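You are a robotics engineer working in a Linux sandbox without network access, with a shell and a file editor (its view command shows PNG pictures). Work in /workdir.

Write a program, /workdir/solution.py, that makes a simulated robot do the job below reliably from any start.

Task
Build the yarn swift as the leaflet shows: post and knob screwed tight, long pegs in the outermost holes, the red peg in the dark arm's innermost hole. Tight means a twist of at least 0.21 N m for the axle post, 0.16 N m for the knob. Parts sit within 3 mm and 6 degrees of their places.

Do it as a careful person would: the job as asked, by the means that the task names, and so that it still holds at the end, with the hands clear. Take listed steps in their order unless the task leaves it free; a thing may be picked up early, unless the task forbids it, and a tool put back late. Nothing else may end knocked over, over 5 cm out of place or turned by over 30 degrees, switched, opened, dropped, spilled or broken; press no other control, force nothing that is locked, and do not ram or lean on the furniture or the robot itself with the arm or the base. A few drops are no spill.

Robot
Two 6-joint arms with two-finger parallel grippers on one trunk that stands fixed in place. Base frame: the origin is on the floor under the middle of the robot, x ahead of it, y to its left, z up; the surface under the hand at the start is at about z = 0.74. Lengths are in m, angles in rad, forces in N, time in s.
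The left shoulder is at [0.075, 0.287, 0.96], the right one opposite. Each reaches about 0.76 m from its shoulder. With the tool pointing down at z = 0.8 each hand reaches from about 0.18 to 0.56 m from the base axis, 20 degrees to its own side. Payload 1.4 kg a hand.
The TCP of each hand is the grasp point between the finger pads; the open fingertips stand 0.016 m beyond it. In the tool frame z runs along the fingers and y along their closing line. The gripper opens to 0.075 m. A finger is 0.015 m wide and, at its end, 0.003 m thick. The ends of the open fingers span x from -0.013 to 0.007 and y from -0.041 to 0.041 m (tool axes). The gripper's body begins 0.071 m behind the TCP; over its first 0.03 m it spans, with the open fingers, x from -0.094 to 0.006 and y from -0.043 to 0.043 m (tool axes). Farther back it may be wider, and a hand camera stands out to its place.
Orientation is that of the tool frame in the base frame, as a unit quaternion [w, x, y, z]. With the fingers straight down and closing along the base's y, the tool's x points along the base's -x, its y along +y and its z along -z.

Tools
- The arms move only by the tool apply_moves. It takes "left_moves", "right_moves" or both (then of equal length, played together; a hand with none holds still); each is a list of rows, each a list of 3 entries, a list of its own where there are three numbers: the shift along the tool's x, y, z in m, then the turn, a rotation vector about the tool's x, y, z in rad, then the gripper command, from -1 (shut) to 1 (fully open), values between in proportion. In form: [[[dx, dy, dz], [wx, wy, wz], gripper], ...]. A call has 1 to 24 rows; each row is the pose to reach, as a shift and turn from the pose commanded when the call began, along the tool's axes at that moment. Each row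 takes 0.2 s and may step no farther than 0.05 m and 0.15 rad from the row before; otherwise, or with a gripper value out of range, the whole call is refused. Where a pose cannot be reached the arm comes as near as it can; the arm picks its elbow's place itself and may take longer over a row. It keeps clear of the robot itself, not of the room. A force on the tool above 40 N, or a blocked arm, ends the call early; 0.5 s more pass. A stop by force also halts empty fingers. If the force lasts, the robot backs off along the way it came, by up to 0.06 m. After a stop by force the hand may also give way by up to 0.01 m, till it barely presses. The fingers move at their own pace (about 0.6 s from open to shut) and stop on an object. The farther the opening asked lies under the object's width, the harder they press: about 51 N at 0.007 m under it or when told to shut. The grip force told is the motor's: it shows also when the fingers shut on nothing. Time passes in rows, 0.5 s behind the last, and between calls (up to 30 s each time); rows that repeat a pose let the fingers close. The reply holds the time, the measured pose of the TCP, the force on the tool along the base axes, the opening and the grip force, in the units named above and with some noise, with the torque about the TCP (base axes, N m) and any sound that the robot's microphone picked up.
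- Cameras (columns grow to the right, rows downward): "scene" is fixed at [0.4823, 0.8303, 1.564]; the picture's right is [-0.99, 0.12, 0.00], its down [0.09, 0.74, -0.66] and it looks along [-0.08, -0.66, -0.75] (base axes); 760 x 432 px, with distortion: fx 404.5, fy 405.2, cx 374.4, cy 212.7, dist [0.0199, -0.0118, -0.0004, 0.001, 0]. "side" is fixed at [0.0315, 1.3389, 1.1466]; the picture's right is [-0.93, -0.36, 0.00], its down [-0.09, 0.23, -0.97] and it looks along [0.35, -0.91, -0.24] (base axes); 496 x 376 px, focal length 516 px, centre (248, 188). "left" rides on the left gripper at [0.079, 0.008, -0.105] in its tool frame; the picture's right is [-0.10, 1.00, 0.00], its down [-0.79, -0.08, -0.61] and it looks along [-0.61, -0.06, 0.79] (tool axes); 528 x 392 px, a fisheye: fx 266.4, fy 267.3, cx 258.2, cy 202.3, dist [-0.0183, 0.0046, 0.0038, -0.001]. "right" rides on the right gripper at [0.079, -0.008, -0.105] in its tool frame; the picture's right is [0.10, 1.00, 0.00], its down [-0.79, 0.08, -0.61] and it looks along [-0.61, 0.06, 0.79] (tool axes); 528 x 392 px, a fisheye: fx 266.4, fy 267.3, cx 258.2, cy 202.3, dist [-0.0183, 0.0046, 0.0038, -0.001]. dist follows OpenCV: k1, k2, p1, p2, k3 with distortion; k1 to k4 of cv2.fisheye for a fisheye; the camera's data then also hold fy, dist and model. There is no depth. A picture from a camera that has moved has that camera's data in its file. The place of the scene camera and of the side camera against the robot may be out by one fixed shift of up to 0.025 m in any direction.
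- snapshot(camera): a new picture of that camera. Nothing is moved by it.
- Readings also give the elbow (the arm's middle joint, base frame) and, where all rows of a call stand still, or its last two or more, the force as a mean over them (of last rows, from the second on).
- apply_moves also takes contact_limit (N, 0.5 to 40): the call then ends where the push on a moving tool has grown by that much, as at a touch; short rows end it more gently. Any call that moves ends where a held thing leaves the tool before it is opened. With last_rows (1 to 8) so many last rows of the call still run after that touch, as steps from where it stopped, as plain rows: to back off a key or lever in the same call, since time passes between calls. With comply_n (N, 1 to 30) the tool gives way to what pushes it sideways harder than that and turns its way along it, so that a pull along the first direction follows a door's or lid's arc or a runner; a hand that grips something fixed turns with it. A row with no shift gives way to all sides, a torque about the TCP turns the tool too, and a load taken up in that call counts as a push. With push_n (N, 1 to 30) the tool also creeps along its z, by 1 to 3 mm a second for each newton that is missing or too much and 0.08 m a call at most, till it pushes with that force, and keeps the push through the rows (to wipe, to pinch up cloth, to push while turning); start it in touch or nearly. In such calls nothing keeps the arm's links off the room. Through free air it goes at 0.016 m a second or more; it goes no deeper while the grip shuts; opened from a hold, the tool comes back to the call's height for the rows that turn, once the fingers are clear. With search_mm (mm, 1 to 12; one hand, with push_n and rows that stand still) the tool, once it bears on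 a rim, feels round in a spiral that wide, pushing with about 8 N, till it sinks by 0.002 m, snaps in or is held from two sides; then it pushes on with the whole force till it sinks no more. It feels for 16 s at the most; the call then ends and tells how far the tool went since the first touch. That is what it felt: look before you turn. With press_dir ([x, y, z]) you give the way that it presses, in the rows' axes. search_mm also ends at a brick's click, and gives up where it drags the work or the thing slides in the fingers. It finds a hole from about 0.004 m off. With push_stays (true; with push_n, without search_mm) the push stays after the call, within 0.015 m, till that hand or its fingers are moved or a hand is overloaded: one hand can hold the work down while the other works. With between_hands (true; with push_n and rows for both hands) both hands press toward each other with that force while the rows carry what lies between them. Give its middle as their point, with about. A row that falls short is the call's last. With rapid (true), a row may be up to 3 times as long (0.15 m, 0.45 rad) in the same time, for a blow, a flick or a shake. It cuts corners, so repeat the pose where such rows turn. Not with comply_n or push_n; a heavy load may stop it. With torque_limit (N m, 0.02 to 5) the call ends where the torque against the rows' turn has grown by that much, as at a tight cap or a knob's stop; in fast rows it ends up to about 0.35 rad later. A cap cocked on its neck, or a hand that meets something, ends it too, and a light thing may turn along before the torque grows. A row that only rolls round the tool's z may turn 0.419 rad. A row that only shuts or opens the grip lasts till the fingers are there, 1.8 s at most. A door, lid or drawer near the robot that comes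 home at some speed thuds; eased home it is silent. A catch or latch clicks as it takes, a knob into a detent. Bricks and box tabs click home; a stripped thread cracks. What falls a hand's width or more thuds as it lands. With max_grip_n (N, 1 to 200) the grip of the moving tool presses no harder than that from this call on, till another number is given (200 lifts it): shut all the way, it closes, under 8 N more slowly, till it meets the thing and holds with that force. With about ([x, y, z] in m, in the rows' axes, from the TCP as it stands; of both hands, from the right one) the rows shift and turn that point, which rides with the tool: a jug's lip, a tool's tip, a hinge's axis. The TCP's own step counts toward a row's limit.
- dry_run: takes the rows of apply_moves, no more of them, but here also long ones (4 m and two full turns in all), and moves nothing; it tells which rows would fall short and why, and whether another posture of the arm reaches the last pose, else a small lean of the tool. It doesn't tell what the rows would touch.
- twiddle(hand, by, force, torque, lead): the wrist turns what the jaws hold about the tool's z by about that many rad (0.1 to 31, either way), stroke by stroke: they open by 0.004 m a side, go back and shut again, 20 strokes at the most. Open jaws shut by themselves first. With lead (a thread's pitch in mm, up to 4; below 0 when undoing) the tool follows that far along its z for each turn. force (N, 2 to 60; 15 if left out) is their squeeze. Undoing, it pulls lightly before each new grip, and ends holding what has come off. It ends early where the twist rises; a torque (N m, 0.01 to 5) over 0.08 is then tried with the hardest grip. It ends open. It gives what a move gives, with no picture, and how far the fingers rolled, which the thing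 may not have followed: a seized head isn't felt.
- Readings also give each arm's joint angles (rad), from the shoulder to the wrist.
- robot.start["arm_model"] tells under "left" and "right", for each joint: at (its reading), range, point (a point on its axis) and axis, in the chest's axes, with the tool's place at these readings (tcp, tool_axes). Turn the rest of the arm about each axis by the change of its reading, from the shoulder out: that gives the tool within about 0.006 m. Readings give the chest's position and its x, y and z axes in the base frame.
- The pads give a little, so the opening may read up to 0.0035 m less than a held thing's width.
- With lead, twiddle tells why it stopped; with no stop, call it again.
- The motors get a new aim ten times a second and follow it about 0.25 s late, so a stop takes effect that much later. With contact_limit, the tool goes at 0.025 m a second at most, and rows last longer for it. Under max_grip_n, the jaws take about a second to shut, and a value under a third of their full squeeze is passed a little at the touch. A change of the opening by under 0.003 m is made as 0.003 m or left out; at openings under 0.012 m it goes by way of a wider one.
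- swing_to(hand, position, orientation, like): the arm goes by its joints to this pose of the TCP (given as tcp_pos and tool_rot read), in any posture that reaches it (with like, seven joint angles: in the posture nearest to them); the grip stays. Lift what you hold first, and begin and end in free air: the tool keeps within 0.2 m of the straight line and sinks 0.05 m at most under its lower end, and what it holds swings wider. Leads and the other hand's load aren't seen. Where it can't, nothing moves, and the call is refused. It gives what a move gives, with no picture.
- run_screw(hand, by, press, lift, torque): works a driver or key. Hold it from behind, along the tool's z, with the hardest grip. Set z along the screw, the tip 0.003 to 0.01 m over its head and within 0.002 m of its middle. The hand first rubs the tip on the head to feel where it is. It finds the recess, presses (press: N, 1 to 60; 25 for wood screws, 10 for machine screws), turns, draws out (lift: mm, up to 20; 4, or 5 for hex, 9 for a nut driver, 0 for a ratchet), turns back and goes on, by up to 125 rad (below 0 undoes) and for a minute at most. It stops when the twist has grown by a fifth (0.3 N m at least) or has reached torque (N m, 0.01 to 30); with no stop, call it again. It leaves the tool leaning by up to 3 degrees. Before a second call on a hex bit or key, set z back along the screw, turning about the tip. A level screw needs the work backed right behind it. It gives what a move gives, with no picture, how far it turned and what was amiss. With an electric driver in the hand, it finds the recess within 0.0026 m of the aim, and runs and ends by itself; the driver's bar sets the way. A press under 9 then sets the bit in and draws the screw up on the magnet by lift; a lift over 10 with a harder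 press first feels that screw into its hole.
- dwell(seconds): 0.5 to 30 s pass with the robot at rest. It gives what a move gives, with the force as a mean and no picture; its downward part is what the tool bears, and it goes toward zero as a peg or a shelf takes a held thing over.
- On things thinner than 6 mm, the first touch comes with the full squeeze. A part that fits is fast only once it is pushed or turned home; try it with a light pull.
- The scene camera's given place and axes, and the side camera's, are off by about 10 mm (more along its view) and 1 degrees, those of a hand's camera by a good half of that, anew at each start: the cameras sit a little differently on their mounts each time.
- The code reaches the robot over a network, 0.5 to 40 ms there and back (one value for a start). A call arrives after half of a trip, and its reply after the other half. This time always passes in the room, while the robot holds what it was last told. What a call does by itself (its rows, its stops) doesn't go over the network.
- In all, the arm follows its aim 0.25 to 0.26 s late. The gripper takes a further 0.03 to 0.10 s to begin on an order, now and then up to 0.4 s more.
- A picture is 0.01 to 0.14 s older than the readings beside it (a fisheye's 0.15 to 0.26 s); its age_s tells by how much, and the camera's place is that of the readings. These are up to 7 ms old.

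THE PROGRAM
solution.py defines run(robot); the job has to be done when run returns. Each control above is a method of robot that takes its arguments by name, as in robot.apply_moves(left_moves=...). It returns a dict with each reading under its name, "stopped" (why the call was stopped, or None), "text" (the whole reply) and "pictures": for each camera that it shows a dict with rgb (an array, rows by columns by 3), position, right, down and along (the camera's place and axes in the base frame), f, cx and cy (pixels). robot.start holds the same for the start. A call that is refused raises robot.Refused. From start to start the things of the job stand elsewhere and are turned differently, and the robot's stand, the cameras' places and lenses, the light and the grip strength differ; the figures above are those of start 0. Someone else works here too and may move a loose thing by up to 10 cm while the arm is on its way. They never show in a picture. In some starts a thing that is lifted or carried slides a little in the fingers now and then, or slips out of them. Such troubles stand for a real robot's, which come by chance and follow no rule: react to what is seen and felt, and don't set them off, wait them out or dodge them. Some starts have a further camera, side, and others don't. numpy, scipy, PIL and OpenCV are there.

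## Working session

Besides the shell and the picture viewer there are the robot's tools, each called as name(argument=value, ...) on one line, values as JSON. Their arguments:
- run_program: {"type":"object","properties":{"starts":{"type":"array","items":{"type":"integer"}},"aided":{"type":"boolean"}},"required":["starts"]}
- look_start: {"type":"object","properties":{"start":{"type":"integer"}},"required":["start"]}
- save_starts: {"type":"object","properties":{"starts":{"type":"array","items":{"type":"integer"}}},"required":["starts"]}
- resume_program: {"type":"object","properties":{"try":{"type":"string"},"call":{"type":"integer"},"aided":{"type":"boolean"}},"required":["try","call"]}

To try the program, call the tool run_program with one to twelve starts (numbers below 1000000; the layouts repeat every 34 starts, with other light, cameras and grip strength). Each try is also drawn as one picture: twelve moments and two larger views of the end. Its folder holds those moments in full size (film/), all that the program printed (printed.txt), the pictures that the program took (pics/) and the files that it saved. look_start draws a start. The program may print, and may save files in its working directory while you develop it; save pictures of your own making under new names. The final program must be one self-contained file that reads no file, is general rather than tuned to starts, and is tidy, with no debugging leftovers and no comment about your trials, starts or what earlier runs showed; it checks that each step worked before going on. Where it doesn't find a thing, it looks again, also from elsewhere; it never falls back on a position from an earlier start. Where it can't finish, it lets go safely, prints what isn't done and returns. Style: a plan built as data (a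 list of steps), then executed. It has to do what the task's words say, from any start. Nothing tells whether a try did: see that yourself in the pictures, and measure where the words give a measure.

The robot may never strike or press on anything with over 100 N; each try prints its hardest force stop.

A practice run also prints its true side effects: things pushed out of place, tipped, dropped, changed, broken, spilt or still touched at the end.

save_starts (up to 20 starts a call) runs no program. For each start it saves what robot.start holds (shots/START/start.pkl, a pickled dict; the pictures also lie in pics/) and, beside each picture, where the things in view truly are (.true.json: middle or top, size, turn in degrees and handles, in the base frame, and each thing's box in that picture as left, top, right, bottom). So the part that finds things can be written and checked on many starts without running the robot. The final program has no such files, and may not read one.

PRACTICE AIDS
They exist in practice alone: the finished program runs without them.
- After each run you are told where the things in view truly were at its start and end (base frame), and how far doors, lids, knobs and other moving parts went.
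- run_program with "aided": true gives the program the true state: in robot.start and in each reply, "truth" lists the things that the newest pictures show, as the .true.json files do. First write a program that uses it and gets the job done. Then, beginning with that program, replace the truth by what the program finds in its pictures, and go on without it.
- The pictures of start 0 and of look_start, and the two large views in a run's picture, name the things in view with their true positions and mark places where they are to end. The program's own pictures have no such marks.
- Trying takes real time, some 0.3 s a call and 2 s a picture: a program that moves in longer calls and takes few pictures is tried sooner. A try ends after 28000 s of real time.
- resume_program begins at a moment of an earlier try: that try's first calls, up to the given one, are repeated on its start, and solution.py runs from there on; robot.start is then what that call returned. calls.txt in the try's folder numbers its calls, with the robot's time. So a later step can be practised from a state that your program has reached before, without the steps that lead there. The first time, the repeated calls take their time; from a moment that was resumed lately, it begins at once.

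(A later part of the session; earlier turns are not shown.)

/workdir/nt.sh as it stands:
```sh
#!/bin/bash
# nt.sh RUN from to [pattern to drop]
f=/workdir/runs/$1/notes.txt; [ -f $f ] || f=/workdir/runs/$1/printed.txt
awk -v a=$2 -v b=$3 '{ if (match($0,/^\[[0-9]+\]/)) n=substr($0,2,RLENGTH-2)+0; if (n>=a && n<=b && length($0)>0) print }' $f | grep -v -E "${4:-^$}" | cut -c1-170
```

```bash
cd /workdir && echo == 24; ./nt.sh 027_start24 140 260 'held|MARK' | cut -c1-200 | head -50; echo == 27; ./nt.sh 027_start27 235 275 'held|MARK' | cut -c1-200; echo == 9; ./nt.sh 027_start9 305 400 'held|MARK' | cut -c1-120
```

```text
== 24
[151] hop post left [-0.    -0.     0.033] 3.142 [0.393 0.247 0.764]
[160] TROUBLE screw the axle post tight : the left arm was stopped on its way
[166] hop post left [-0.006  0.     0.027] 1.571 [ 0.264 -0.096  0.755]
[168] ASTRAY post [[ 0.23 57.08]] [0. 1.] [ 0.278 -0.02   0.755]
[168]    -> [ 0.278 -0.02   0.755]
[170] ASTRAY post [[ 0.14 58.01]] [0. 1.] [ 0.278 -0.02   0.755]
[170]    -> [ 0.279 -0.021  0.755]
[173] TROUBLE screw the axle post tight : the fingers missed the post
[176] ASTRAY post [[ 0.04 55.86]] [0.01 1.  ] [ 0.279 -0.021  0.755]
[176]    -> [ 0.283 -0.011  0.755]
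[177] hop post left [-0.006  0.     0.027] 1.571 [ 0.264 -0.096  0.755]
[179] ASTRAY post [[ 0.12 57.26]] [0. 1.] [ 0.283 -0.011  0.755]
[179]    -> [ 0.284 -0.004  0.755]
[181] ASTRAY post [[ 0.22 58.14]] [0. 1.] [ 0.284 -0.004  0.755]
[181]    -> [ 0.286 -0.003  0.755]
[184] TROUBLE screw the axle post tight : the fingers missed the post
[187] ASTRAY post [[ 0.23 55.93]] [0. 1.] [ 0.286 -0.003  0.755]
[187]    -> [ 0.286 -0.003  0.755]
[188] hop post left [-0.006  0.     0.027] 1.571 [ 0.264 -0.096  0.755]
[190] ASTRAY post [[ 0.24 56.89]] [0. 1.] [ 0.286 -0.003  0.755]
[190]    -> [0.289 0.005 0.755]
[192] ASTRAY post [[ 0.17 57.93]] [0. 1.] [0.289 0.005 0.755]
[192]    -> [0.29  0.009 0.755]
[192] TROUBLE screw the axle post tight : the post has moved
[195] ASTRAY post [[ 0.24 54.05]] [0. 1.] [0.29  0.008 0.755]
[195]    -> [0.29  0.009 0.755]
[196] hop post left [-0.006  0.     0.029] 1.833 [ 0.264 -0.096  0.755]
[198] ASTRAY post [[ 0.2  54.74]] [0. 1.] [0.29  0.009 0.755]
[198]    -> [0.29  0.009 0.755]
[200] ASTRAY post [[ 0.2  55.97]] [0. 1.] [0.29  0.009 0.755]
[200]    -> [0.29  0.009 0.755]
[203] TROUBLE screw the axle post tight : the fingers missed the post
[206] ASTRAY post [[ 0.   53.29]] [0.86 1.  ] [0.29  0.009 0.755]
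[206]    -> None
[210] hop post left [-0.006  0.     0.029] 1.833 [ 0.264 -0.056  0.755]
[216] ASTRAY knob [[ 0.32 28.87]] [0.03 1.  ] [0.22  0.125 0.74 ]
[216]    -> [0.22  0.125 0.74 ]
[228] hop post left [-0.004 -0.     0.031] 2.356 [ 0.28 -0.04  0.74]
[245] hop post left [-0.    -0.     0.033] 3.142 [0.392 0.247 0.764]
== 27
[235] seat washer 1 [ 0.1  0.3  0.2 -0.  -0.2 -0. ] True [ 0.98 41.21]
[235] hop dark arm left [-0.003 -0.     0.019] 3.142 [0.393 0.168 0.817]
[245] TROUBLE put the dark arm on : the left arm was stopped on its way
[251] hop dark arm left [-0.003  0.     0.019] 3.142 [0.393 0.168 0.817]
[267] lower [-0.8  0.1 33.   0.4  0.2 -0.1] [0. 0. 0.]
[268] lower [-0.8  0.1 23.5  0.3 -0.  -0.1] [0. 0. 0.]
[269] lower [-0.8  0.1 13.5  0.4  0.2 -0.2] [0. 0. 0.]
[270] lower [-0.6  0.2  4.   0.3  0.1 -0.2] [0. 0. 0.]
[271] lower [-0.4 -0.2  1.8  0.3  0.  -0.2] [0. 0. 0.]
[274] seat dark arm [ 0.1 -0.4  0.2  0.4  0.1 -0. ] True [  0.99 166.96]
[274] hop light arm left [-0.039 -0.     0.02 ] 2.618 [0.393 0.168 0.817]
== 9
[314] lower [ 0.1 -1.8 43.6  0.1 -0.5 -0.4] [0. 0. 0.]
[318] lower [ 0.6 -1.6 44.2  0.3 -0.6 -0.1] [0. 0. 0.]
[322] lower [ 1.  -0.8 43.9 -0.2 -0.4 -0.1] [0.001 0.    0.   ]
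[326] lower [-0.3  0.3 44.9 -0.5 -0.2 -0.2] [-0.001  0.     0.   ]
[330] lower [ 0.9 -2.2 45.2 -0.2 -0.2 -0.1] [ 0.    -0.001  0.   ]
[334] lower [-0.4 -0.2 45.  -0.1 -0.1 -0.2] [0.001 0.001 0.   ]
[338] lower [-0.4 -1.1 45.3 -0.  -0.5 -0. ] [-0.001 -0.     0.   ]
[342] lower [ 2.5 -0.4 45.2  0.1 -0.4  0.1] [ 0.001 -0.001  0.   ]
[346] lower [ 0.9  0.8 45.  -0.2 -0.5 -0.1] [-0.     0.001  0.   ]
[350] lower [ 0.4 -0.1 45.1  0.1 -0.4 -0. ] [-0.001 -0.001  0.   ]
[354] lower [ 1.7  0.2 44.8  0.  -0.2  0.1] [0.001 0.001 0.   ]
[358] lower [-0.1  0.7 44.7 -0.5 -0.5 -0. ] [-0.002  0.001  0.   ]
[362] lower [ 0.5 -1.9 45.6 -0.3 -0.2  0.2] [ 0.001 -0.002  0.   ]
[366] lower [ 0.2  0.7 45.6 -0.4 -0.2 -0.2] [0.001 0.002 0.   ]
[370] lower [-1.  -1.1 45.3  0.2 -0.5 -0.1] [-0.002 -0.001  0.   ]
[372] TROUBLE put the dark arm on : the dark arm doesn't go in
[382] lower [-0.7  0.4 37.  -0.4  0.1 -0.1] [0. 0. 0.]
[383] lower [-0.6 -0.6 26.  -0.4  0.2 -0.1] [0. 0. 0.]
[384] lower [-0.3 -0.5 15.8 -0.4  0.1 -0. ] [0. 0. 0.]
[385] lower [-0.6 -0.4  5.8 -0.3  0.2 -0. ] [0. 0. 0.]
[386] lower [ 0.3 -0.6  1.2 -0.4  0.  -0. ] [0. 0. 0.]
[389] seat dark arm [ 0.1 -0.6  0.1 -0.1  0.1  0. ] True [  0.98 168.58]
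[389] hop light arm left [ 0.032 -0.     0.02 ] 2.88 [0.414 0.171 0.817]
```

```bash
cd /workdir; ls; ls runs | tail -20; wc -l src/*.py; cp -r src bak/src_027
```

```text
__pycache__
bak
build.py
dev.py
e1.py
e10.py
e11.py
e12.py
e2.py
e3.py
e4.py
e5.py
e6.py
e7.py
e8.py
e9.py
ed.py
exp
fake.py
k0.py
km.py
lay.py
lg.py
mont.py
nt.sh
old
pics
q.py
runs
shots
solution.py
src
start0
swift.py
t1.py
t10.py
t11.py
t12.py
t13.py
t14.py
t15.py
t2.py
t3.py
t4.py
t5.py
t6.py
t7.py
t8.py
t9.py
tab.py
tr.py
v
x.py
024_start21
024_start27
024_start28
024_start3
024_start5
024_start6
024_start8
024_start9
025_start1
026_start1
027_start14
027_start16
027_start2
027_start21
027_start24
027_start27
027_start28
027_start5
027_start6
027_start9
   144 src/a_geom.py
   107 src/b_arm.py
   164 src/c_shapes.py
   162 src/d_view.py
   288 src/e_world.py
   183 src/f_find.py
   147 src/g_space.py
   141 src/h_rig.py
   190 src/i_eyes.py
   220 src/j_grasps.py
    68 src/k_site.py
   157 src/l_hands.py
   279 src/m_fitting.py
   224 src/n_builder.py
    46 src/z_plan.py
  2520 total
```

```bash
cd /workdir; cat src/n_builder.py src/z_plan.py
```

```text
# ---------------------------------------------------------------- the steps

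class Builder(Fitter):
    """The kinds of step. Each goes on from whatever state the belief tells and checks its result."""

    def __init__(self, robot):
        super().__init__(robot)
        self.site, self.holder_home, self.holes = None, None, {}
        self.seats = {"outermost": OUTER_SEATS}

    def spots(self, space, part, clear_of=None):
        """Places on the table where a part is in nobody's way."""
        poses = free_poses(space, part.shape)
        poses = poses[hinders(part.name, poses, self.site) > 0.025]
        if clear_of:
            poses = poses[gap_between(poses, part.shape, clear_of) > 0.1]
        return [as_it_lies(part.shape, pose) for pose in poses]

    def plan(self, part, goal, direct=True, clear_of=None):
        space, source = self.space(part), as_it_lies(part.shape, part.pose)
        if part.name in SEATS and part.parent:
            source = source._replace(rise=SEATS[part.name].depth + 0.02)
        return plan_hop(space, self.arms, part, source, goal, lambda: self.spots(space, part, clear_of), direct)

    def set_aside(self, arm, part):
        """Puts a held part down at a free place near by."""
        places = self.spots(self.space(part), part)
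        places.sort(key=lambda place: norm(place.poses[0, :3, 3] - part.pose[:3, 3]))
        for least in (-1, -np.inf):
            for place in places:
                if self.ratings(arm, part, place).max() > least:
                    return self.put_down(arm, part, place)
        raise Trouble(f"there is no place for the {part.name}")

    def empty_hands(self):
        for arm in self.arms:
            if part := self.world.held_by(arm):
                self.set_aside(arm, part)

    def goal_for(self, part):
        if part.name == "base":
            return as_it_lies(BASE, self.site)
        return place_at(self.parts, part, SEATS[part.name])._replace(
            poses=equivalents(part.shape, self.site @ in_swift(part.name)))

    def loose_parts(self):
        return [part for part in self.obstacles() if part.name in SEATS and part.parent is None]

    def free_up(self, part):
        """Drags a part that no hand can take up, or takes a neighbour away. Tells whether it could."""
        root, pull = part.root, None
        if root is part:
            pull = self.plan_pull(part, 0.09)
        elif root.shape is HOLDER and norm(root.pose[:3, 3] - self.holder_home) < 0.017:
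            pull = self.plan_pull(part, 0.026)
        if pull:
            self.drag(root, pull)
            return True
        gaps = {other: gap_between(other.pose, other.shape, part) for other in self.loose_parts() if other is not part}
        for other in sorted(gaps, key=gaps.get):
            if gaps[other] < 0.1 and (hop := self.plan(other, self.goal_for(other), False, part)):
                self.note("aside", other.name)
                self.pick(other, hop)
                self.put_down(hop.arm, other, hop.target)
                return True
        return False

    def take_up(self, part, goal, direct=True):
        """Picks a part up for the next hop toward its goal."""
        self.empty_hands()
        for _ in range(5):
            self.locate(part)
            if hop := self.plan(part, goal, direct):
                self.note("hop", part.name, hop.arm.name, hop.grasp[:3, 3], lean(hop.grasp), hop.target.poses[0][:3, 3])
                self.pick(part, hop)
                return hop
            if not self.free_up(part):
                break
        raise Trouble(f"no hand can take the {part.name} there")

    def bring(self, part, goal):
        """Gets a part into a hand that can take it to its goal, and tells which hand."""
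        for _ in range(6):
            if part.parent in self.arms and np.isfinite(self.ratings(part.parent, part, goal)).any():
                return part.parent
            hop = self.take_up(part, goal)
            if hop.target is not goal:
                self.put_down(hop.arm, part, hop.target)
        raise Trouble(f"the {part.name} doesn't stay in the hand as needed")

    def prepare(self, part):
        """Finds what is missing and takes loose parts off the site."""
        self.locate(part, self.parts["base"])
        if part.name != "base":
            self.site = self.parts["base"].pose
        for other in self.loose_parts():
            stays = other.state is None or other is part and other.shape is not FOOT
            if not stays and hinders(other.name, other.pose, self.site) < 0.012:
                hop = self.take_up(other, self.goal_for(other), direct=False)
                self.put_down(hop.arm, other, hop.target)

    def lay_out(self):
        self.locate(self.parts["base"], self.parts["holder"])
        self.site = choose_site(self.world, self.room)
        if self.holder_home is None:
            self.holder_home = self.parts["holder"].pose[:3, 3]

    def gather(self):
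        """Drags in the parts that lie out of reach while the table is still open."""
        self.empty_hands()
        for part in self.loose_parts():
            for _ in range(4):
                if part.state is None or np.isfinite(self.access(part)) or not self.free_up(part):
                    break
        self.lay_out()

    def set_out(self, name):
        base = self.parts[name]
        self.prepare(base)

        def off_site():
            miss = offset(self.site, base.pose)
            return base.parent or norm(miss[:2]) > 0.008 or abs(wrap(heading(base.pose) - heading(self.site), PI)) > 5 * DEG

        if off_site():
            goal = self.goal_for(base)
            self.put_down(self.bring(base, goal), base, goal)
        if base.state is None or off_site():
            raise Trouble("the base isn't at its site")

    def fitting(self, part, seat):
        arm = self.bring(part, place_at(self.parts, part, seat))
        return Fitting(self, arm, part, seat, self.best_pose(arm, part, place_at(self.parts, part, seat)))

    def fit(self, name):
        part, seat = self.parts[name], SEATS[name]
        self.prepare(part)
        if not sits(part, seat):
            fitting = self.fitting(part, seat)
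            fitting.lower()
            self.let_go(fitting.arm, part, fitting.parent, seat.depth + 0.02)
        if name == "washer 2":
            self.world.loosen(self.parts["dark arm"], ROTOR_BUMPED / 3)
        self.confirm(part, seat)

    def screw(self, name, twist):
        part, seat = self.parts[name], SEATS[name]
        self.prepare(part)
        arm = self.world.arms["left"]
        if part.parent is not self.parts[seat.parent]:
            arm = self.bring(part, place_at(self.parts, part, seat))
            start, _ = self.turning_range(arm, part, seat, inv(part.local))
            fitting = Fitting(self, arm, part, seat, start)
            fitting.lower(THREAD_LENGTH)
            self.world.attach(part, fitting.parent)
        self.screw_down(arm, part, seat, twist)
        self.lift(arm, 0.05)
        self.confirm(part, seat)

    def choose_hole(self, part, seats):
        """A free hole and the quarter of the rotor's turn at which the peg goes in best."""
        options = []
        for target in np.arange(4) * PI / 2:
            angle = wrap(target - self.rotor_angle())
            with self.supposing_turn(angle):
                space = self.space(part)
                source = rate_all(space, self.arms, part.shape, as_it_lies(part.shape, part.pose))
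                for seat in seats:
                    if not any(seat is taken for taken in self.holes.values()):
                        goal = rate_all(space, self.arms, part.shape, place_at(self.parts, part, seat))
                        score = max((source + goal).max(), goal.max() - 3 * HOP_COST) - 0.15 * abs(angle)
                        score -= 30 * max(0, 0.26 - (self.parts[seat.parent].pose @ seat.local)[0, 3])
                        options.append((score, target, seat))
        self.note("holes", sorted(round(option[0], 1) for option in options)[-4:])
        return max(options, key=lambda option: option[0])[1:]

    def find_inner_hole(self):
        """Tells on which side of the post the dark arm has its extra hole."""
        self.locate(self.parts["base"])
        arm, views = self.parts["dark arm"], []
        for view in self.look_from_afar(arm.pose[:3, 3]):
            views.append(view)
            self.refit(views)
            contrasts = [hole_contrast(views, arm.pose @ seat.local) for seat in INNER_SEATS]
            self.note("inner", np.array(contrasts))
            if len(views) > 1 and max(contrasts) > 0.1 + 2 * min(contrasts):
                self.seats["innermost"] = [INNER_SEATS[np.argmax(contrasts)]]
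                return
        raise Trouble("the innermost hole isn't to be seen")

    def plug(self, name, kind):
        part = self.parts[name]
        self.prepare(part)
        if part.root is self.parts["base"]:
            seat = self.holes[name]
            hop = self.plan(part, place_at(self.parts, part, seat))
            if hop is None:
                raise Trouble(f"no hand can press the {name} again")
            pose = part.parent.pose @ seated(part, seat)
            self.grip(part, hop)
            fitting = Fitting(self, hop.arm, part, seat, pose)
            fitting.press_home(21)
        else:
            self.holes.pop(name, None)
            target, seat = self.choose_hole(part, self.seats[kind])
            if abs(wrap(target - self.rotor_angle())) > 10 * DEG:
                self.empty_hands()
                self.turn_rotor(target, 10 * DEG)
            self.holes[name] = seat
            fitting = self.fitting(part, seat)
            fitting.enter()
            fitting.press_home(17)
        self.let_go(fitting.arm, part, fitting.parent, 0.05)
        self.confirm(part, seat)

    def square_rotor(self):
        self.turn_rotor(self.rotor_angle() - wrap(self.rotor_angle(), PI), 3 * DEG)

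    def withdraw(self):
        self.empty_hands()
        for arm in self.arms:
            self.rest(arm)


# ---------------------------------------------------------------- the job

Step = namedtuple("Step", "text action arguments")
# The twists lie well above those asked for, since the joints' friction is read with them.
PLAN = [
    Step("look over the table", "survey", ()),
    Step("choose where to build", "lay_out", ()),
    Step("bring all parts within reach", "gather", ()),
    Step("set out the base", "set_out", ("base",)),
    Step("cross the foot over the base", "fit", ("foot",)),
    Step("screw the axle post tight", "screw", ("post", 0.36)),
    Step("put the first washer on", "fit", ("washer 1",)),
    Step("put the dark arm on", "fit", ("dark arm",)),
    Step("cross the light arm over it", "fit", ("light arm",)),
    Step("put the second washer on", "fit", ("washer 2",)),
    Step("screw the knob tight", "screw", ("knob", 0.31)),
    *[Step(f"press {name} into an outermost hole", "plug", (name, "outermost")) for name in LONG_PEGS],
    Step("find the dark arm's innermost hole", "find_inner_hole", ()),
    Step("press the red peg into it", "plug", ("red peg", "innermost")),
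    Step("turn the arms in line with the base", "square_rotor", ()),
    Step("take the hands clear", "withdraw", ()),
]
ATTEMPTS = 6


def carry_out(builder, step):
    for _ in range(ATTEMPTS):
        try:
            getattr(builder, step.action)(*step.arguments)
            return True
        except Trouble as trouble:
            print(f"{step.text}: {trouble}")
            builder.recover()
    return False


def run(robot):
    builder = Builder(robot)
    for number, step in enumerate(PLAN):
        if not carry_out(builder, step):
            carry_out(builder, PLAN[-1])
            print("Not done:", "; ".join(step.text for step in PLAN[number:-1]))
            return
    print("The swift is built.")
```

```bash
cd /workdir; cat src/l_hands.py src/m_fitting.py
```

```text
# ---------------------------------------------------------------- picking and placing

# What the pads leave open of a gripped part's pose, in the tool's axes.
BETWEEN_PADS = spread((np.inf, 0.3, np.inf), (0.3, np.inf, 0.3))


class Hands(Eyes):
    """Takes parts up and sets them down."""

    def reach_for(self, arm, part, grasp, rise):
        """Brings the open fingers down around a part, looking on the way."""
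        spots, descent = part.shape.balls[:, :3], Descent(self, arm)
        planned = apply(part.pose, spots)

        def tool(height):
            if part.root.state is None or norm(apply(part.pose, spots) - planned).max() > 0.012:
                raise Trouble(f"the {part.name} has moved")
            return shifted(part.pose @ grasp, height * Z)

        self.rest(self.world.other(arm))
        self.openings[arm] = opening_for(part.shape)
        self.go(arm, tool(rise))
        self.look(arm)
        descent.through_air(tool(0.02))
        self.look(arm)
        descent.through_air(tool(0.005))
        descent.to(tool(0), pace=0.001)

    def close_on(self, arm, part):
        self.shut_hand(arm)
        if not self.grips(arm, part):
            raise Trouble(f"the fingers missed the {part.name}")

    def grip(self, part, hop):
        world, arm = self.world, hop.arm
        self.reach_for(arm, part, hop.grasp, hop.source.rise)
        self.close_on(arm, part)
        world.attach(part, arm)
        world.loosen(part, spread((1, 3, 1), (2, 1, 2)))
        world.pin(part, inv(hop.grasp), BETWEEN_PADS)

    def pick(self, part, hop):
        self.grip(part, hop)
        self.slide(hop.arm, shifted(self.aimed(hop.arm), hop.source.rise * Z), pace=0.006)
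        self.look(hop.arm)

    def let_go(self, arm, part, parent, rise):
        """Opens the fingers and lifts them off."""
        self.world.attach(part, parent)
        self.open_hand(arm)
        self.lift(arm, rise)

    def ratings(self, arm, part, place):
        """Scores for the poses of a place, with the part held as it is."""
        return rate(self.space(), arm, part.shape, place, inv(part.local)[None], 3 * MM)[:, 0]

    def best_pose(self, arm, part, place):
        scores = self.ratings(arm, part, place)
        if not np.isfinite(scores).any():
            raise Trouble(f"the {part.name} can't be brought there as it is held")
        return place.poses[scores.argmax()]

    def put_down(self, arm, part, place):
        pose, descent = self.best_pose(arm, part, place), Descent(self, arm)
        self.rest(self.world.other(arm))
        self.go(arm, shifted(pose, place.rise * Z) @ inv(part.local))
        self.look(arm)
        descent.through_air(shifted(pose, 0.012 * Z) @ inv(part.local))
        descent.to(shifted(pose, -0.004 * Z) @ inv(part.local))
        self.let_go(arm, part, None, rise_over(part.shape, pose))
        self.world.loosen(part, spread(2, 3))
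        lay(self.world, part, stance_of(part))
        self.look(arm)

    def access(self, part):
        """The score of the best grasp on a part where it lies."""
        return rate_all(self.space(part), self.arms, part.shape, as_it_lies(part.shape, part.pose)).max()

    def best_pull(self, root, point, shift):
        """The best way to drag a part by a point, or else by a pinch; None if there is none."""
        crowded, free = self.space(root), self.space(*self.family(root))
        gap, options = opening_for(root.shape) if point is None else 0, []
        for arm in self.arms:
            tools, scores = pinches(root) if point is None else touches(arm, point)
            for space, share in ((crowded, 0), (free, 0.5), (free, 1)):
                moved = shifted(tools, share * shift)
                scores = scores + ease(arm, moved, HOVER) / 2
                if (fit := np.isfinite(scores)).any():
                    clearance = space.clearance(arm, arm.joints_for(moved[fit])[0], gap, grazing=0.015)
                    scores[fit] += np.where(clearance > MM, 80 * np.minimum(clearance, 0.01), -np.inf)
            options.append((scores.max(), Pull(arm, inv(root.pose) @ tools[scores.argmax()], shift, point is None)))
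        score, pull = max(options, key=lambda option: option[0])
        return pull if np.isfinite(score) else None

    def plan_pull(self, part, length):
        """A way to drag a part, or its holder, to a better place."""
        root, free = part.root, self.space(*self.family(part.root))

        def worth(pose):
            with self.world.supposing(root, pose):
                return max(self.access(part), -4) - 20 * awkwardness(part)

        def room_left(poses):
            balls = balls_at(root.shape, poses)
            return min(free.around(balls).min(), self.room.read(self.room.inland, balls).min() - 0.015)

        enough, now, options = min(0.008, room_left(root.pose) - MM), worth(root.pose), []
        shifts = np.concatenate([size * spins(2, np.arange(12) * PI / 6)[..., 0] for size in (length / 2, length)])
        for point, way in [(None, 0 * Z)] + catches(root):
            for shift in shifts[unit(shifts) @ way >= 0.8 * norm(way)]:
                poses = dragged(root, point, shift)
                if room_left(poses) > enough and (value := worth(poses[-1])) > now + 0.2:
                    options.append((value + 2 * (point is None) - 5 * norm(shift), point, shift))
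        options.sort(key=lambda option: -option[0])
        return next(filter(None, (self.best_pull(root, point, shift) for _, point, shift in options)), None)

    def drag(self, root, pull):
        """Slides a part along the table, and looks where it has got to."""
        arm, descent = pull.arm, Descent(self, pull.arm)
        self.note("drag", root.name, arm.name, pull.touch[:3, 3], lean(root.pose @ pull.touch), pull.shift, pull.pinched)
        self.rest(self.world.other(arm))
        self.openings[arm] = opening_for(root.shape) if pull.pinched else 0.004
        self.go(arm, shifted(root.pose @ pull.touch, HOVER * Z))
        self.look(arm)
        if root.state is None:
            raise Trouble(f"the {root.name} has moved")
        tool = root.pose @ pull.touch
        descent.through_air(shifted(tool, 0.02 * Z))
        tool, force = nudge(tool, -descent.lag), 0 if pull.pinched else 7 if root.shape.round else 1
        if not pull.pinched:
            self.shut_hand(arm)
        self.slide(arm, tool, arm.bearing_down(tool, force), pace=0.003)
        self.shut_hand(arm)
        self.note("down", offset(root.pose @ pull.touch, arm.pose), self.reading(arm, "contact_force"), arm.gap)
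        self.trace(arm, arm.bearing_down(shifted(tool, strung(0 * Z, pull.shift, 0.004)[1:]), force))
        self.note("dragged", offset(root.pose @ pull.touch, arm.pose), self.reading(arm, "contact_force"))
        self.open_hand(arm)
        self.lift(arm, HOVER, pace=0.006)
        self.world.forget(root)
        self.locate(root)
        self.note("now", root.pose[:3, 3] - root.last_seen[:3, 3])

    def recover(self):
        """After a trouble: opens the hands that carry nothing and raises both."""
        for arm in self.arms:
            part = self.world.held_by(arm)
            if part and not self.grips(arm, part):
                self.world.forget(part)
            with suppress(Trouble):
                self.resync(arm)
                if not self.world.held_by(arm):
                    self.open_hand(arm)
                if arm.pose[2, 3] < 0.97:
                    self.lift(arm, 0.065, pace=0.006)
                    self.look(arm)


# ---------------------------------------------------------------- fitting parts into their seats

SEARCH = [np.zeros(3)] + [radius * MM * spins(2, 2.4 * k)[:, 0]
                          for k, radius in enumerate(np.linspace(0.6, 2.0, 13))]
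# Height of the TCP over a screw's seat while it is turned.
SCREW_GRIP = {POST: 0.036, KNOB: 0.027}
# How far above its seat a screw stands before it is turned.
THREAD_LENGTH = 0.007
# The angle by which the rotor tips between its washers when one arm is pressed down.
ROTOR_PLAY = 3.3 * DEG
# How far the fingers may lean while they bring a part into its seat.
STEEPEST = {POST: 10 * DEG, KNOB: 10 * DEG, WASHER: 22 * DEG, DARK_ARM: 36 * DEG, LIGHT_ARM: 36 * DEG}


def place_at(parts, part, seat):
    pose = parts[seat.parent].pose @ seat.local
    return Place(equivalents(part.shape, pose), seat.depth + 0.02, STEEPEST.get(part.shape, PI))


def seated(part, seat):
    """The pose in its seat that is nearest to a part's own."""
    turn = heading(inv(seat.local) @ part.local)
    turns_freely = part.shape.round or part.shape is DARK_ARM
    return seat.local @ frame(axes=spins(2, turn if turns_freely else turn - wrap(turn, PI)))


def sits(part, seat):
    if part.parent is None or part.parent.name != seat.parent:
        return False
    miss = offset(seated(part, seat), part.local)
    return norm(miss[:2]) < 3 * MM and miss[2] < 3 * MM and norm(miss[3:]) < 5 * DEG


class Fitting(Descent):
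    """Brings a held part down into a seat; where it catches, it is lifted and tried a little aside."""

    def __init__(self, rig, arm, part, seat, pose):
        super().__init__(rig, arm)
        self.part, self.seat, self.parent = part, seat, rig.parts[seat.parent]
        self.local, self.tipped = inv(self.parent.pose) @ pose, frame()
        self.aside, self.tries = np.zeros(3), iter(SEARCH)

    def home(self):
        if self.parent.root.state is None:
            raise Trouble(f"the {self.parent.name} has moved")
        return self.parent.pose @ self.tipped @ self.local

    def tool(self, height):
        return shifted(self.home(), self.aside + height * Z) @ inv(self.part.local)

    def height(self):
        return (self.part.pose - self.home())[2, 3]

    def bearing(self):
        return self.rig.reading(self.arm, "contact_force")[2]

    def approach(self):
        self.rig.rest(self.rig.world.other(self.arm))
        self.rig.go(self.arm, self.tool(self.seat.depth + 0.025))
        self.rig.look(self.arm)
        self.through_air(self.tool(self.seat.depth + 0.014))
        self.through_air(self.tool(self.seat.depth + 0.009))
        self.rig.look(self.arm)
        self.through_air(self.tool(self.seat.depth + 0.003))

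    def jostle(self, share):
        """Allows for what the touch may have done to the swift."""
        self.rig.world.loosen(self.parent.root, share * JOSTLED)
        if self.parent.mover is not self.parent.root:
            self.rig.world.loosen(self.parent.mover, share * ROTOR_BUMPED)

    def try_aside(self, height):
        """Looks again, and comes down to just over a catch at the next place to be tried."""
        self.rig.look(self.arm)
        self.aside = next(self.tries, None)
        if self.aside is None:
            raise Trouble(f"the {self.part.name} doesn't go in")
        self.through_air(self.tool(height + 0.003))

    def lower(self, rest=0.0):
        """For a loose fit, in which the part comes to rest at some height."""
        self.approach()
        target, enough = np.inf, rest + min(0.004, (self.seat.depth - rest) / 2)
        while target > rest - 0.002 or self.height() > enough:
            target = max(self.height() - 0.011, rest - 0.005)
            self.to(self.tool(target), pace=0.0015)
            self.rig.note("lower", offset(self.home(), self.part.pose), self.aside)
            if (height := self.height()) > max(enough, target + 0.004):
                self.to(self.tool(height + 0.009), pace=0.004)
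                self.jostle(0.35)
                self.try_aside(height)
        self.jostle(0.7)

    def press(self, force):
        """Presses a peg for as long as it sinks. The rotor first tips as far as it can."""
        self.tipped = frame(axes=rot(ROTOR_PLAY * np.cross(Z, unit(self.local[:3, 3] * [1, 1, 0]))))
        before = np.inf
        while -0.011 < self.height() < before - 0.8 * MM:
            before = self.height()
            self.rig.slide(self.arm, self.arm.bearing_down(self.tool(before), force), pace=0.003)
            self.rig.note("press", force, offset(self.home(), self.part.pose), self.rig.reading(self.arm, "contact_force"))

    def enter(self):
        """For a peg's tight fit: it is in when it bears low down, or when the rotor hangs on it."""
        self.approach()
        depth = self.seat.depth
        while True:
            self.to(self.tool(depth - 0.006), pace=0.0015)
            self.press(11)
            if self.height() > 0.005:
                self.press(17)
            if self.height() < 0.005 and self.bearing() > 5:
                return
            self.tipped = frame()
            self.to(self.tool(depth + 0.009), pace=0.004)
            self.rig.note("up", self.bearing(), self.height())
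            if self.bearing() < -2.5 and self.height() < depth + 0.004:
                return
            self.jostle(0.7)
            self.try_aside(depth)

    def press_home(self, force):
        """Presses a peg that stands in its hole, and lets the rotor come level again."""
        self.press(force)
        if self.height() > 0:
            self.press(23)
        self.tipped, self.aside = frame(), np.zeros(3)
        self.rig.slide(self.arm, self.tool(0.002), pace=0.003)
        self.jostle(1)


class Fitter(Hands):
    """Screws, turns the rotor and checks seats."""

    def confirm(self, part, seat):
        """Checks by pictures that a part which was let go sits in its seat."""
        world, believed = self.world, self.world.remember()
        arm = min(self.arms, key=lambda arm: norm((arm.pose - part.pose)[:3, 3]))
        world.put(part, part.parent, seated(part, seat), spread(0.3, 0.7))
        view = self.look(arm)
        self.note("seat", part.name, offset(seated(part, seat), part.local), self.verdict(view, part), np.round(world.support(view, [part]).get(part, (0, 0)), 2))
        if not (sits(part, seat) and self.verdict(view, part)):
            world.recall(believed)
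            world.loosen(part, spread(2, 2))
            self.lift(arm, 0.015)
            view = self.look(arm)
            self.note("seat2", part.name, offset(seated(part, seat), part.local), self.verdict(view, part))
            if part.state is None or not sits(part, seat) or self.verdict(view, part) is False:
                raise Trouble(f"the {part.name} isn't in its seat")
        world.pin(part, seated(part, seat), spread(0.2, 0.2))
        if part.shape.round:
            part.state = seat.local

    def turning_range(self, arm, part, seat, grasp):
        """The pose from which a screw can be turned farthest clockwise, and that angle."""
        place = place_at(self.parts, part, seat)
        scores = rate(self.space(part), arm, part.shape, place, grasp[None])[:, 0]
        good = scores > scores.max() - 0.6
        runs = [np.argmin(np.r_[good[start::-1], good[:start:-1]]) for start in range(len(good))]
        if max(runs) < 4:
            raise Trouble("there is no room to turn the hand")
        return place.poses[np.argmax(runs)], (max(runs) - 1) * 2 * PI / len(good)

    def stroke(self, arm, part, seat, span, wanted):
        """Turns a gripped screw clockwise by span, bearing down on it. Tells whether it got tight."""
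        axis = apply(self.parts[seat.parent].pose, seat.local[:3, 3])
        yaw, height = heading(arm.pose), arm.pose[2, 3] - axis[2]

        def tool(angle, force):
            return arm.bearing_down(frame(axis + height * Z, tool_axes(yaw + PI - angle)), force)

        self.slide(arm, tool(0, 12), pace=0.004)
        free = self.trace(arm, tool(np.r_[np.arange(0.1, span, 0.1), span], 12), torque_limit=0.12)
        angle, twists = span / 2 + wrap(yaw - heading(arm.pose) - span / 2), [0, 0]
        self.note("stroke", angle, self.reading(arm, "moment"), self.reading(arm, "contact_force"), offset(tool(angle, 0), arm.pose), height)
        while not free and angle < span and len(twists) < 26 and np.mean(twists[-2:]) < wanted:
            angle += 0.03
            self.slide(arm, tool(angle, 24), pace=0.005)
            twists.append(self.reading(arm, "moment")[2])
        if not free:
            self.note("twists", np.round(twists, 2).tolist(), self.reading(arm, "contact_force"), offset(tool(angle, 0), arm.pose))
        self.slide(arm, frame(axis + (height + 0.002) * Z, tool_axes(heading(arm.pose) + PI)), pace=0.005)
        return np.mean(twists[-2:]) >= wanted

    def screw_down(self, arm, part, seat, wanted):
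        """Turns a screw that stands on its thread until it takes the twist wanted."""
        world, grasp = self.world, frame(SCREW_GRIP[part.shape] * Z, DOWN)
        start, span = self.turning_range(arm, part, seat, grasp)
        yaw = heading(start)

        def tool(angle):
            return frame(apply(part.parent.pose, seat.local[:3, 3]), spins(2, yaw - angle)) @ grasp

        def turned_by():
            return span / 2 + wrap(yaw - PI - heading(arm.pose) - span / 2)

        if arm not in self.shut:
            self.reach_for(arm, part, inv(part.pose) @ tool(0), HOVER)
            self.close_on(arm, part)
        for _ in range(25):
            tight = self.stroke(arm, part, seat, span - turned_by(), wanted)
            self.open_hand(arm)
            world.loosen(part.root, JOSTLED)
            world.loosen(part, spread((0, 0, 1), 0))
            if part.shape is KNOB:
                world.loosen(self.parts["dark arm"], ROTOR_BUMPED / 2)
            if tight:
                return
            self.trace(arm, tool(np.r_[np.arange(turned_by(), 0, -0.12), 0, 0]))
            self.look(arm)
            if part.root.state is None:
                raise Trouble("the base has moved")
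            self.slide(arm, tool(0))
            self.close_on(arm, part)
        raise Trouble(f"the {part.name} doesn't get tight")

    def rotor_angle(self):
        return heading(inv(self.parts["base"].pose) @ self.parts["dark arm"].pose)

    def rotor_turned(self, angle):
        """The dark arm's pose on the post if the rotor is turned on by an angle."""
        return frame(axes=spins(2, angle)) @ self.parts["dark arm"].local

    def supposing_turn(self, angle):
        return self.world.supposing(self.parts["dark arm"], self.rotor_turned(angle))

    def plan_sweep(self, angle):
        """The best hand, bar and grasp with which to lead the rotor through an angle."""
        options = []
        for bar in (self.parts["dark arm"], self.parts["light arm"]):
            grasps, merits = GRASPS[bar.shape]
            radii = np.abs(grasps[:, 0, 3])
            grasps, merits = grasps[radii > 0.05], (merits + 25 * radii)[radii > 0.05]
            for arm in self.arms:
                scores = 0
                for share in np.linspace(0, 1, 6):
                    with self.supposing_turn(share * angle):
                        place = as_it_lies(bar.shape, bar.pose)
                        scores = np.minimum(scores, rate(self.space(), arm, bar.shape, place, grasps))
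                way, index = np.unravel_index((scores + merits).argmax(), scores.shape)
                options.append((scores[way, index] + merits[index], arm, bar, (frame(), HALF_TURN)[way] @ grasps[index]))
        return max(options, key=lambda option: option[0])

    def sweep(self, angle):
        """Leads the rotor round with the fingers astride one of its arms."""
        for angle in (angle, angle / 2):
            score, arm, bar, grasp = self.plan_sweep(angle)
            if np.isfinite(score):
                break
        else:
            raise Trouble("no hand can turn the rotor")
        self.note("sweep", angle / DEG, arm.name, bar.name, grasp[:3, 3], score)
        self.reach_for(arm, bar, grasp, HOVER)
        self.open_hand(arm, bar.shape.width + 0.004)
        hub, start = bar.pose[:3, 3], arm.pose
        angles = np.r_[strung([0], [angle + math.copysign(0.04, angle)], 0.05)[1:, 0], angle + math.copysign(0.04, angle)]
        aim = self.aimed(arm)
        self.trace(arm, [turned(aim, hub, step * Z) for step in angles])
        bar.mover.state = self.rotor_turned(heading(arm.pose @ inv(start)))
        self.open_hand(arm, opening_for(bar.shape))
        self.lift(arm, HOVER)
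        self.world.loosen(self.parts["dark arm"], ROTOR_BUMPED)
        self.world.loosen(bar.root, JOSTLED)
        self.look(arm)

    def turn_rotor(self, target, tolerance):
        """Turns the rotor until the dark arm stands at an angle to the base."""
        for _ in range(7):
            angle = wrap(target - self.rotor_angle())
            self.note("rotor", angle / DEG)
            if abs(angle) < tolerance:
                return
            self.sweep(angle / math.ceil(abs(angle) / (0.6 * PI)))
        raise Trouble("the rotor doesn't stay where it is turned")

    def note(self, *what):
        pass
```

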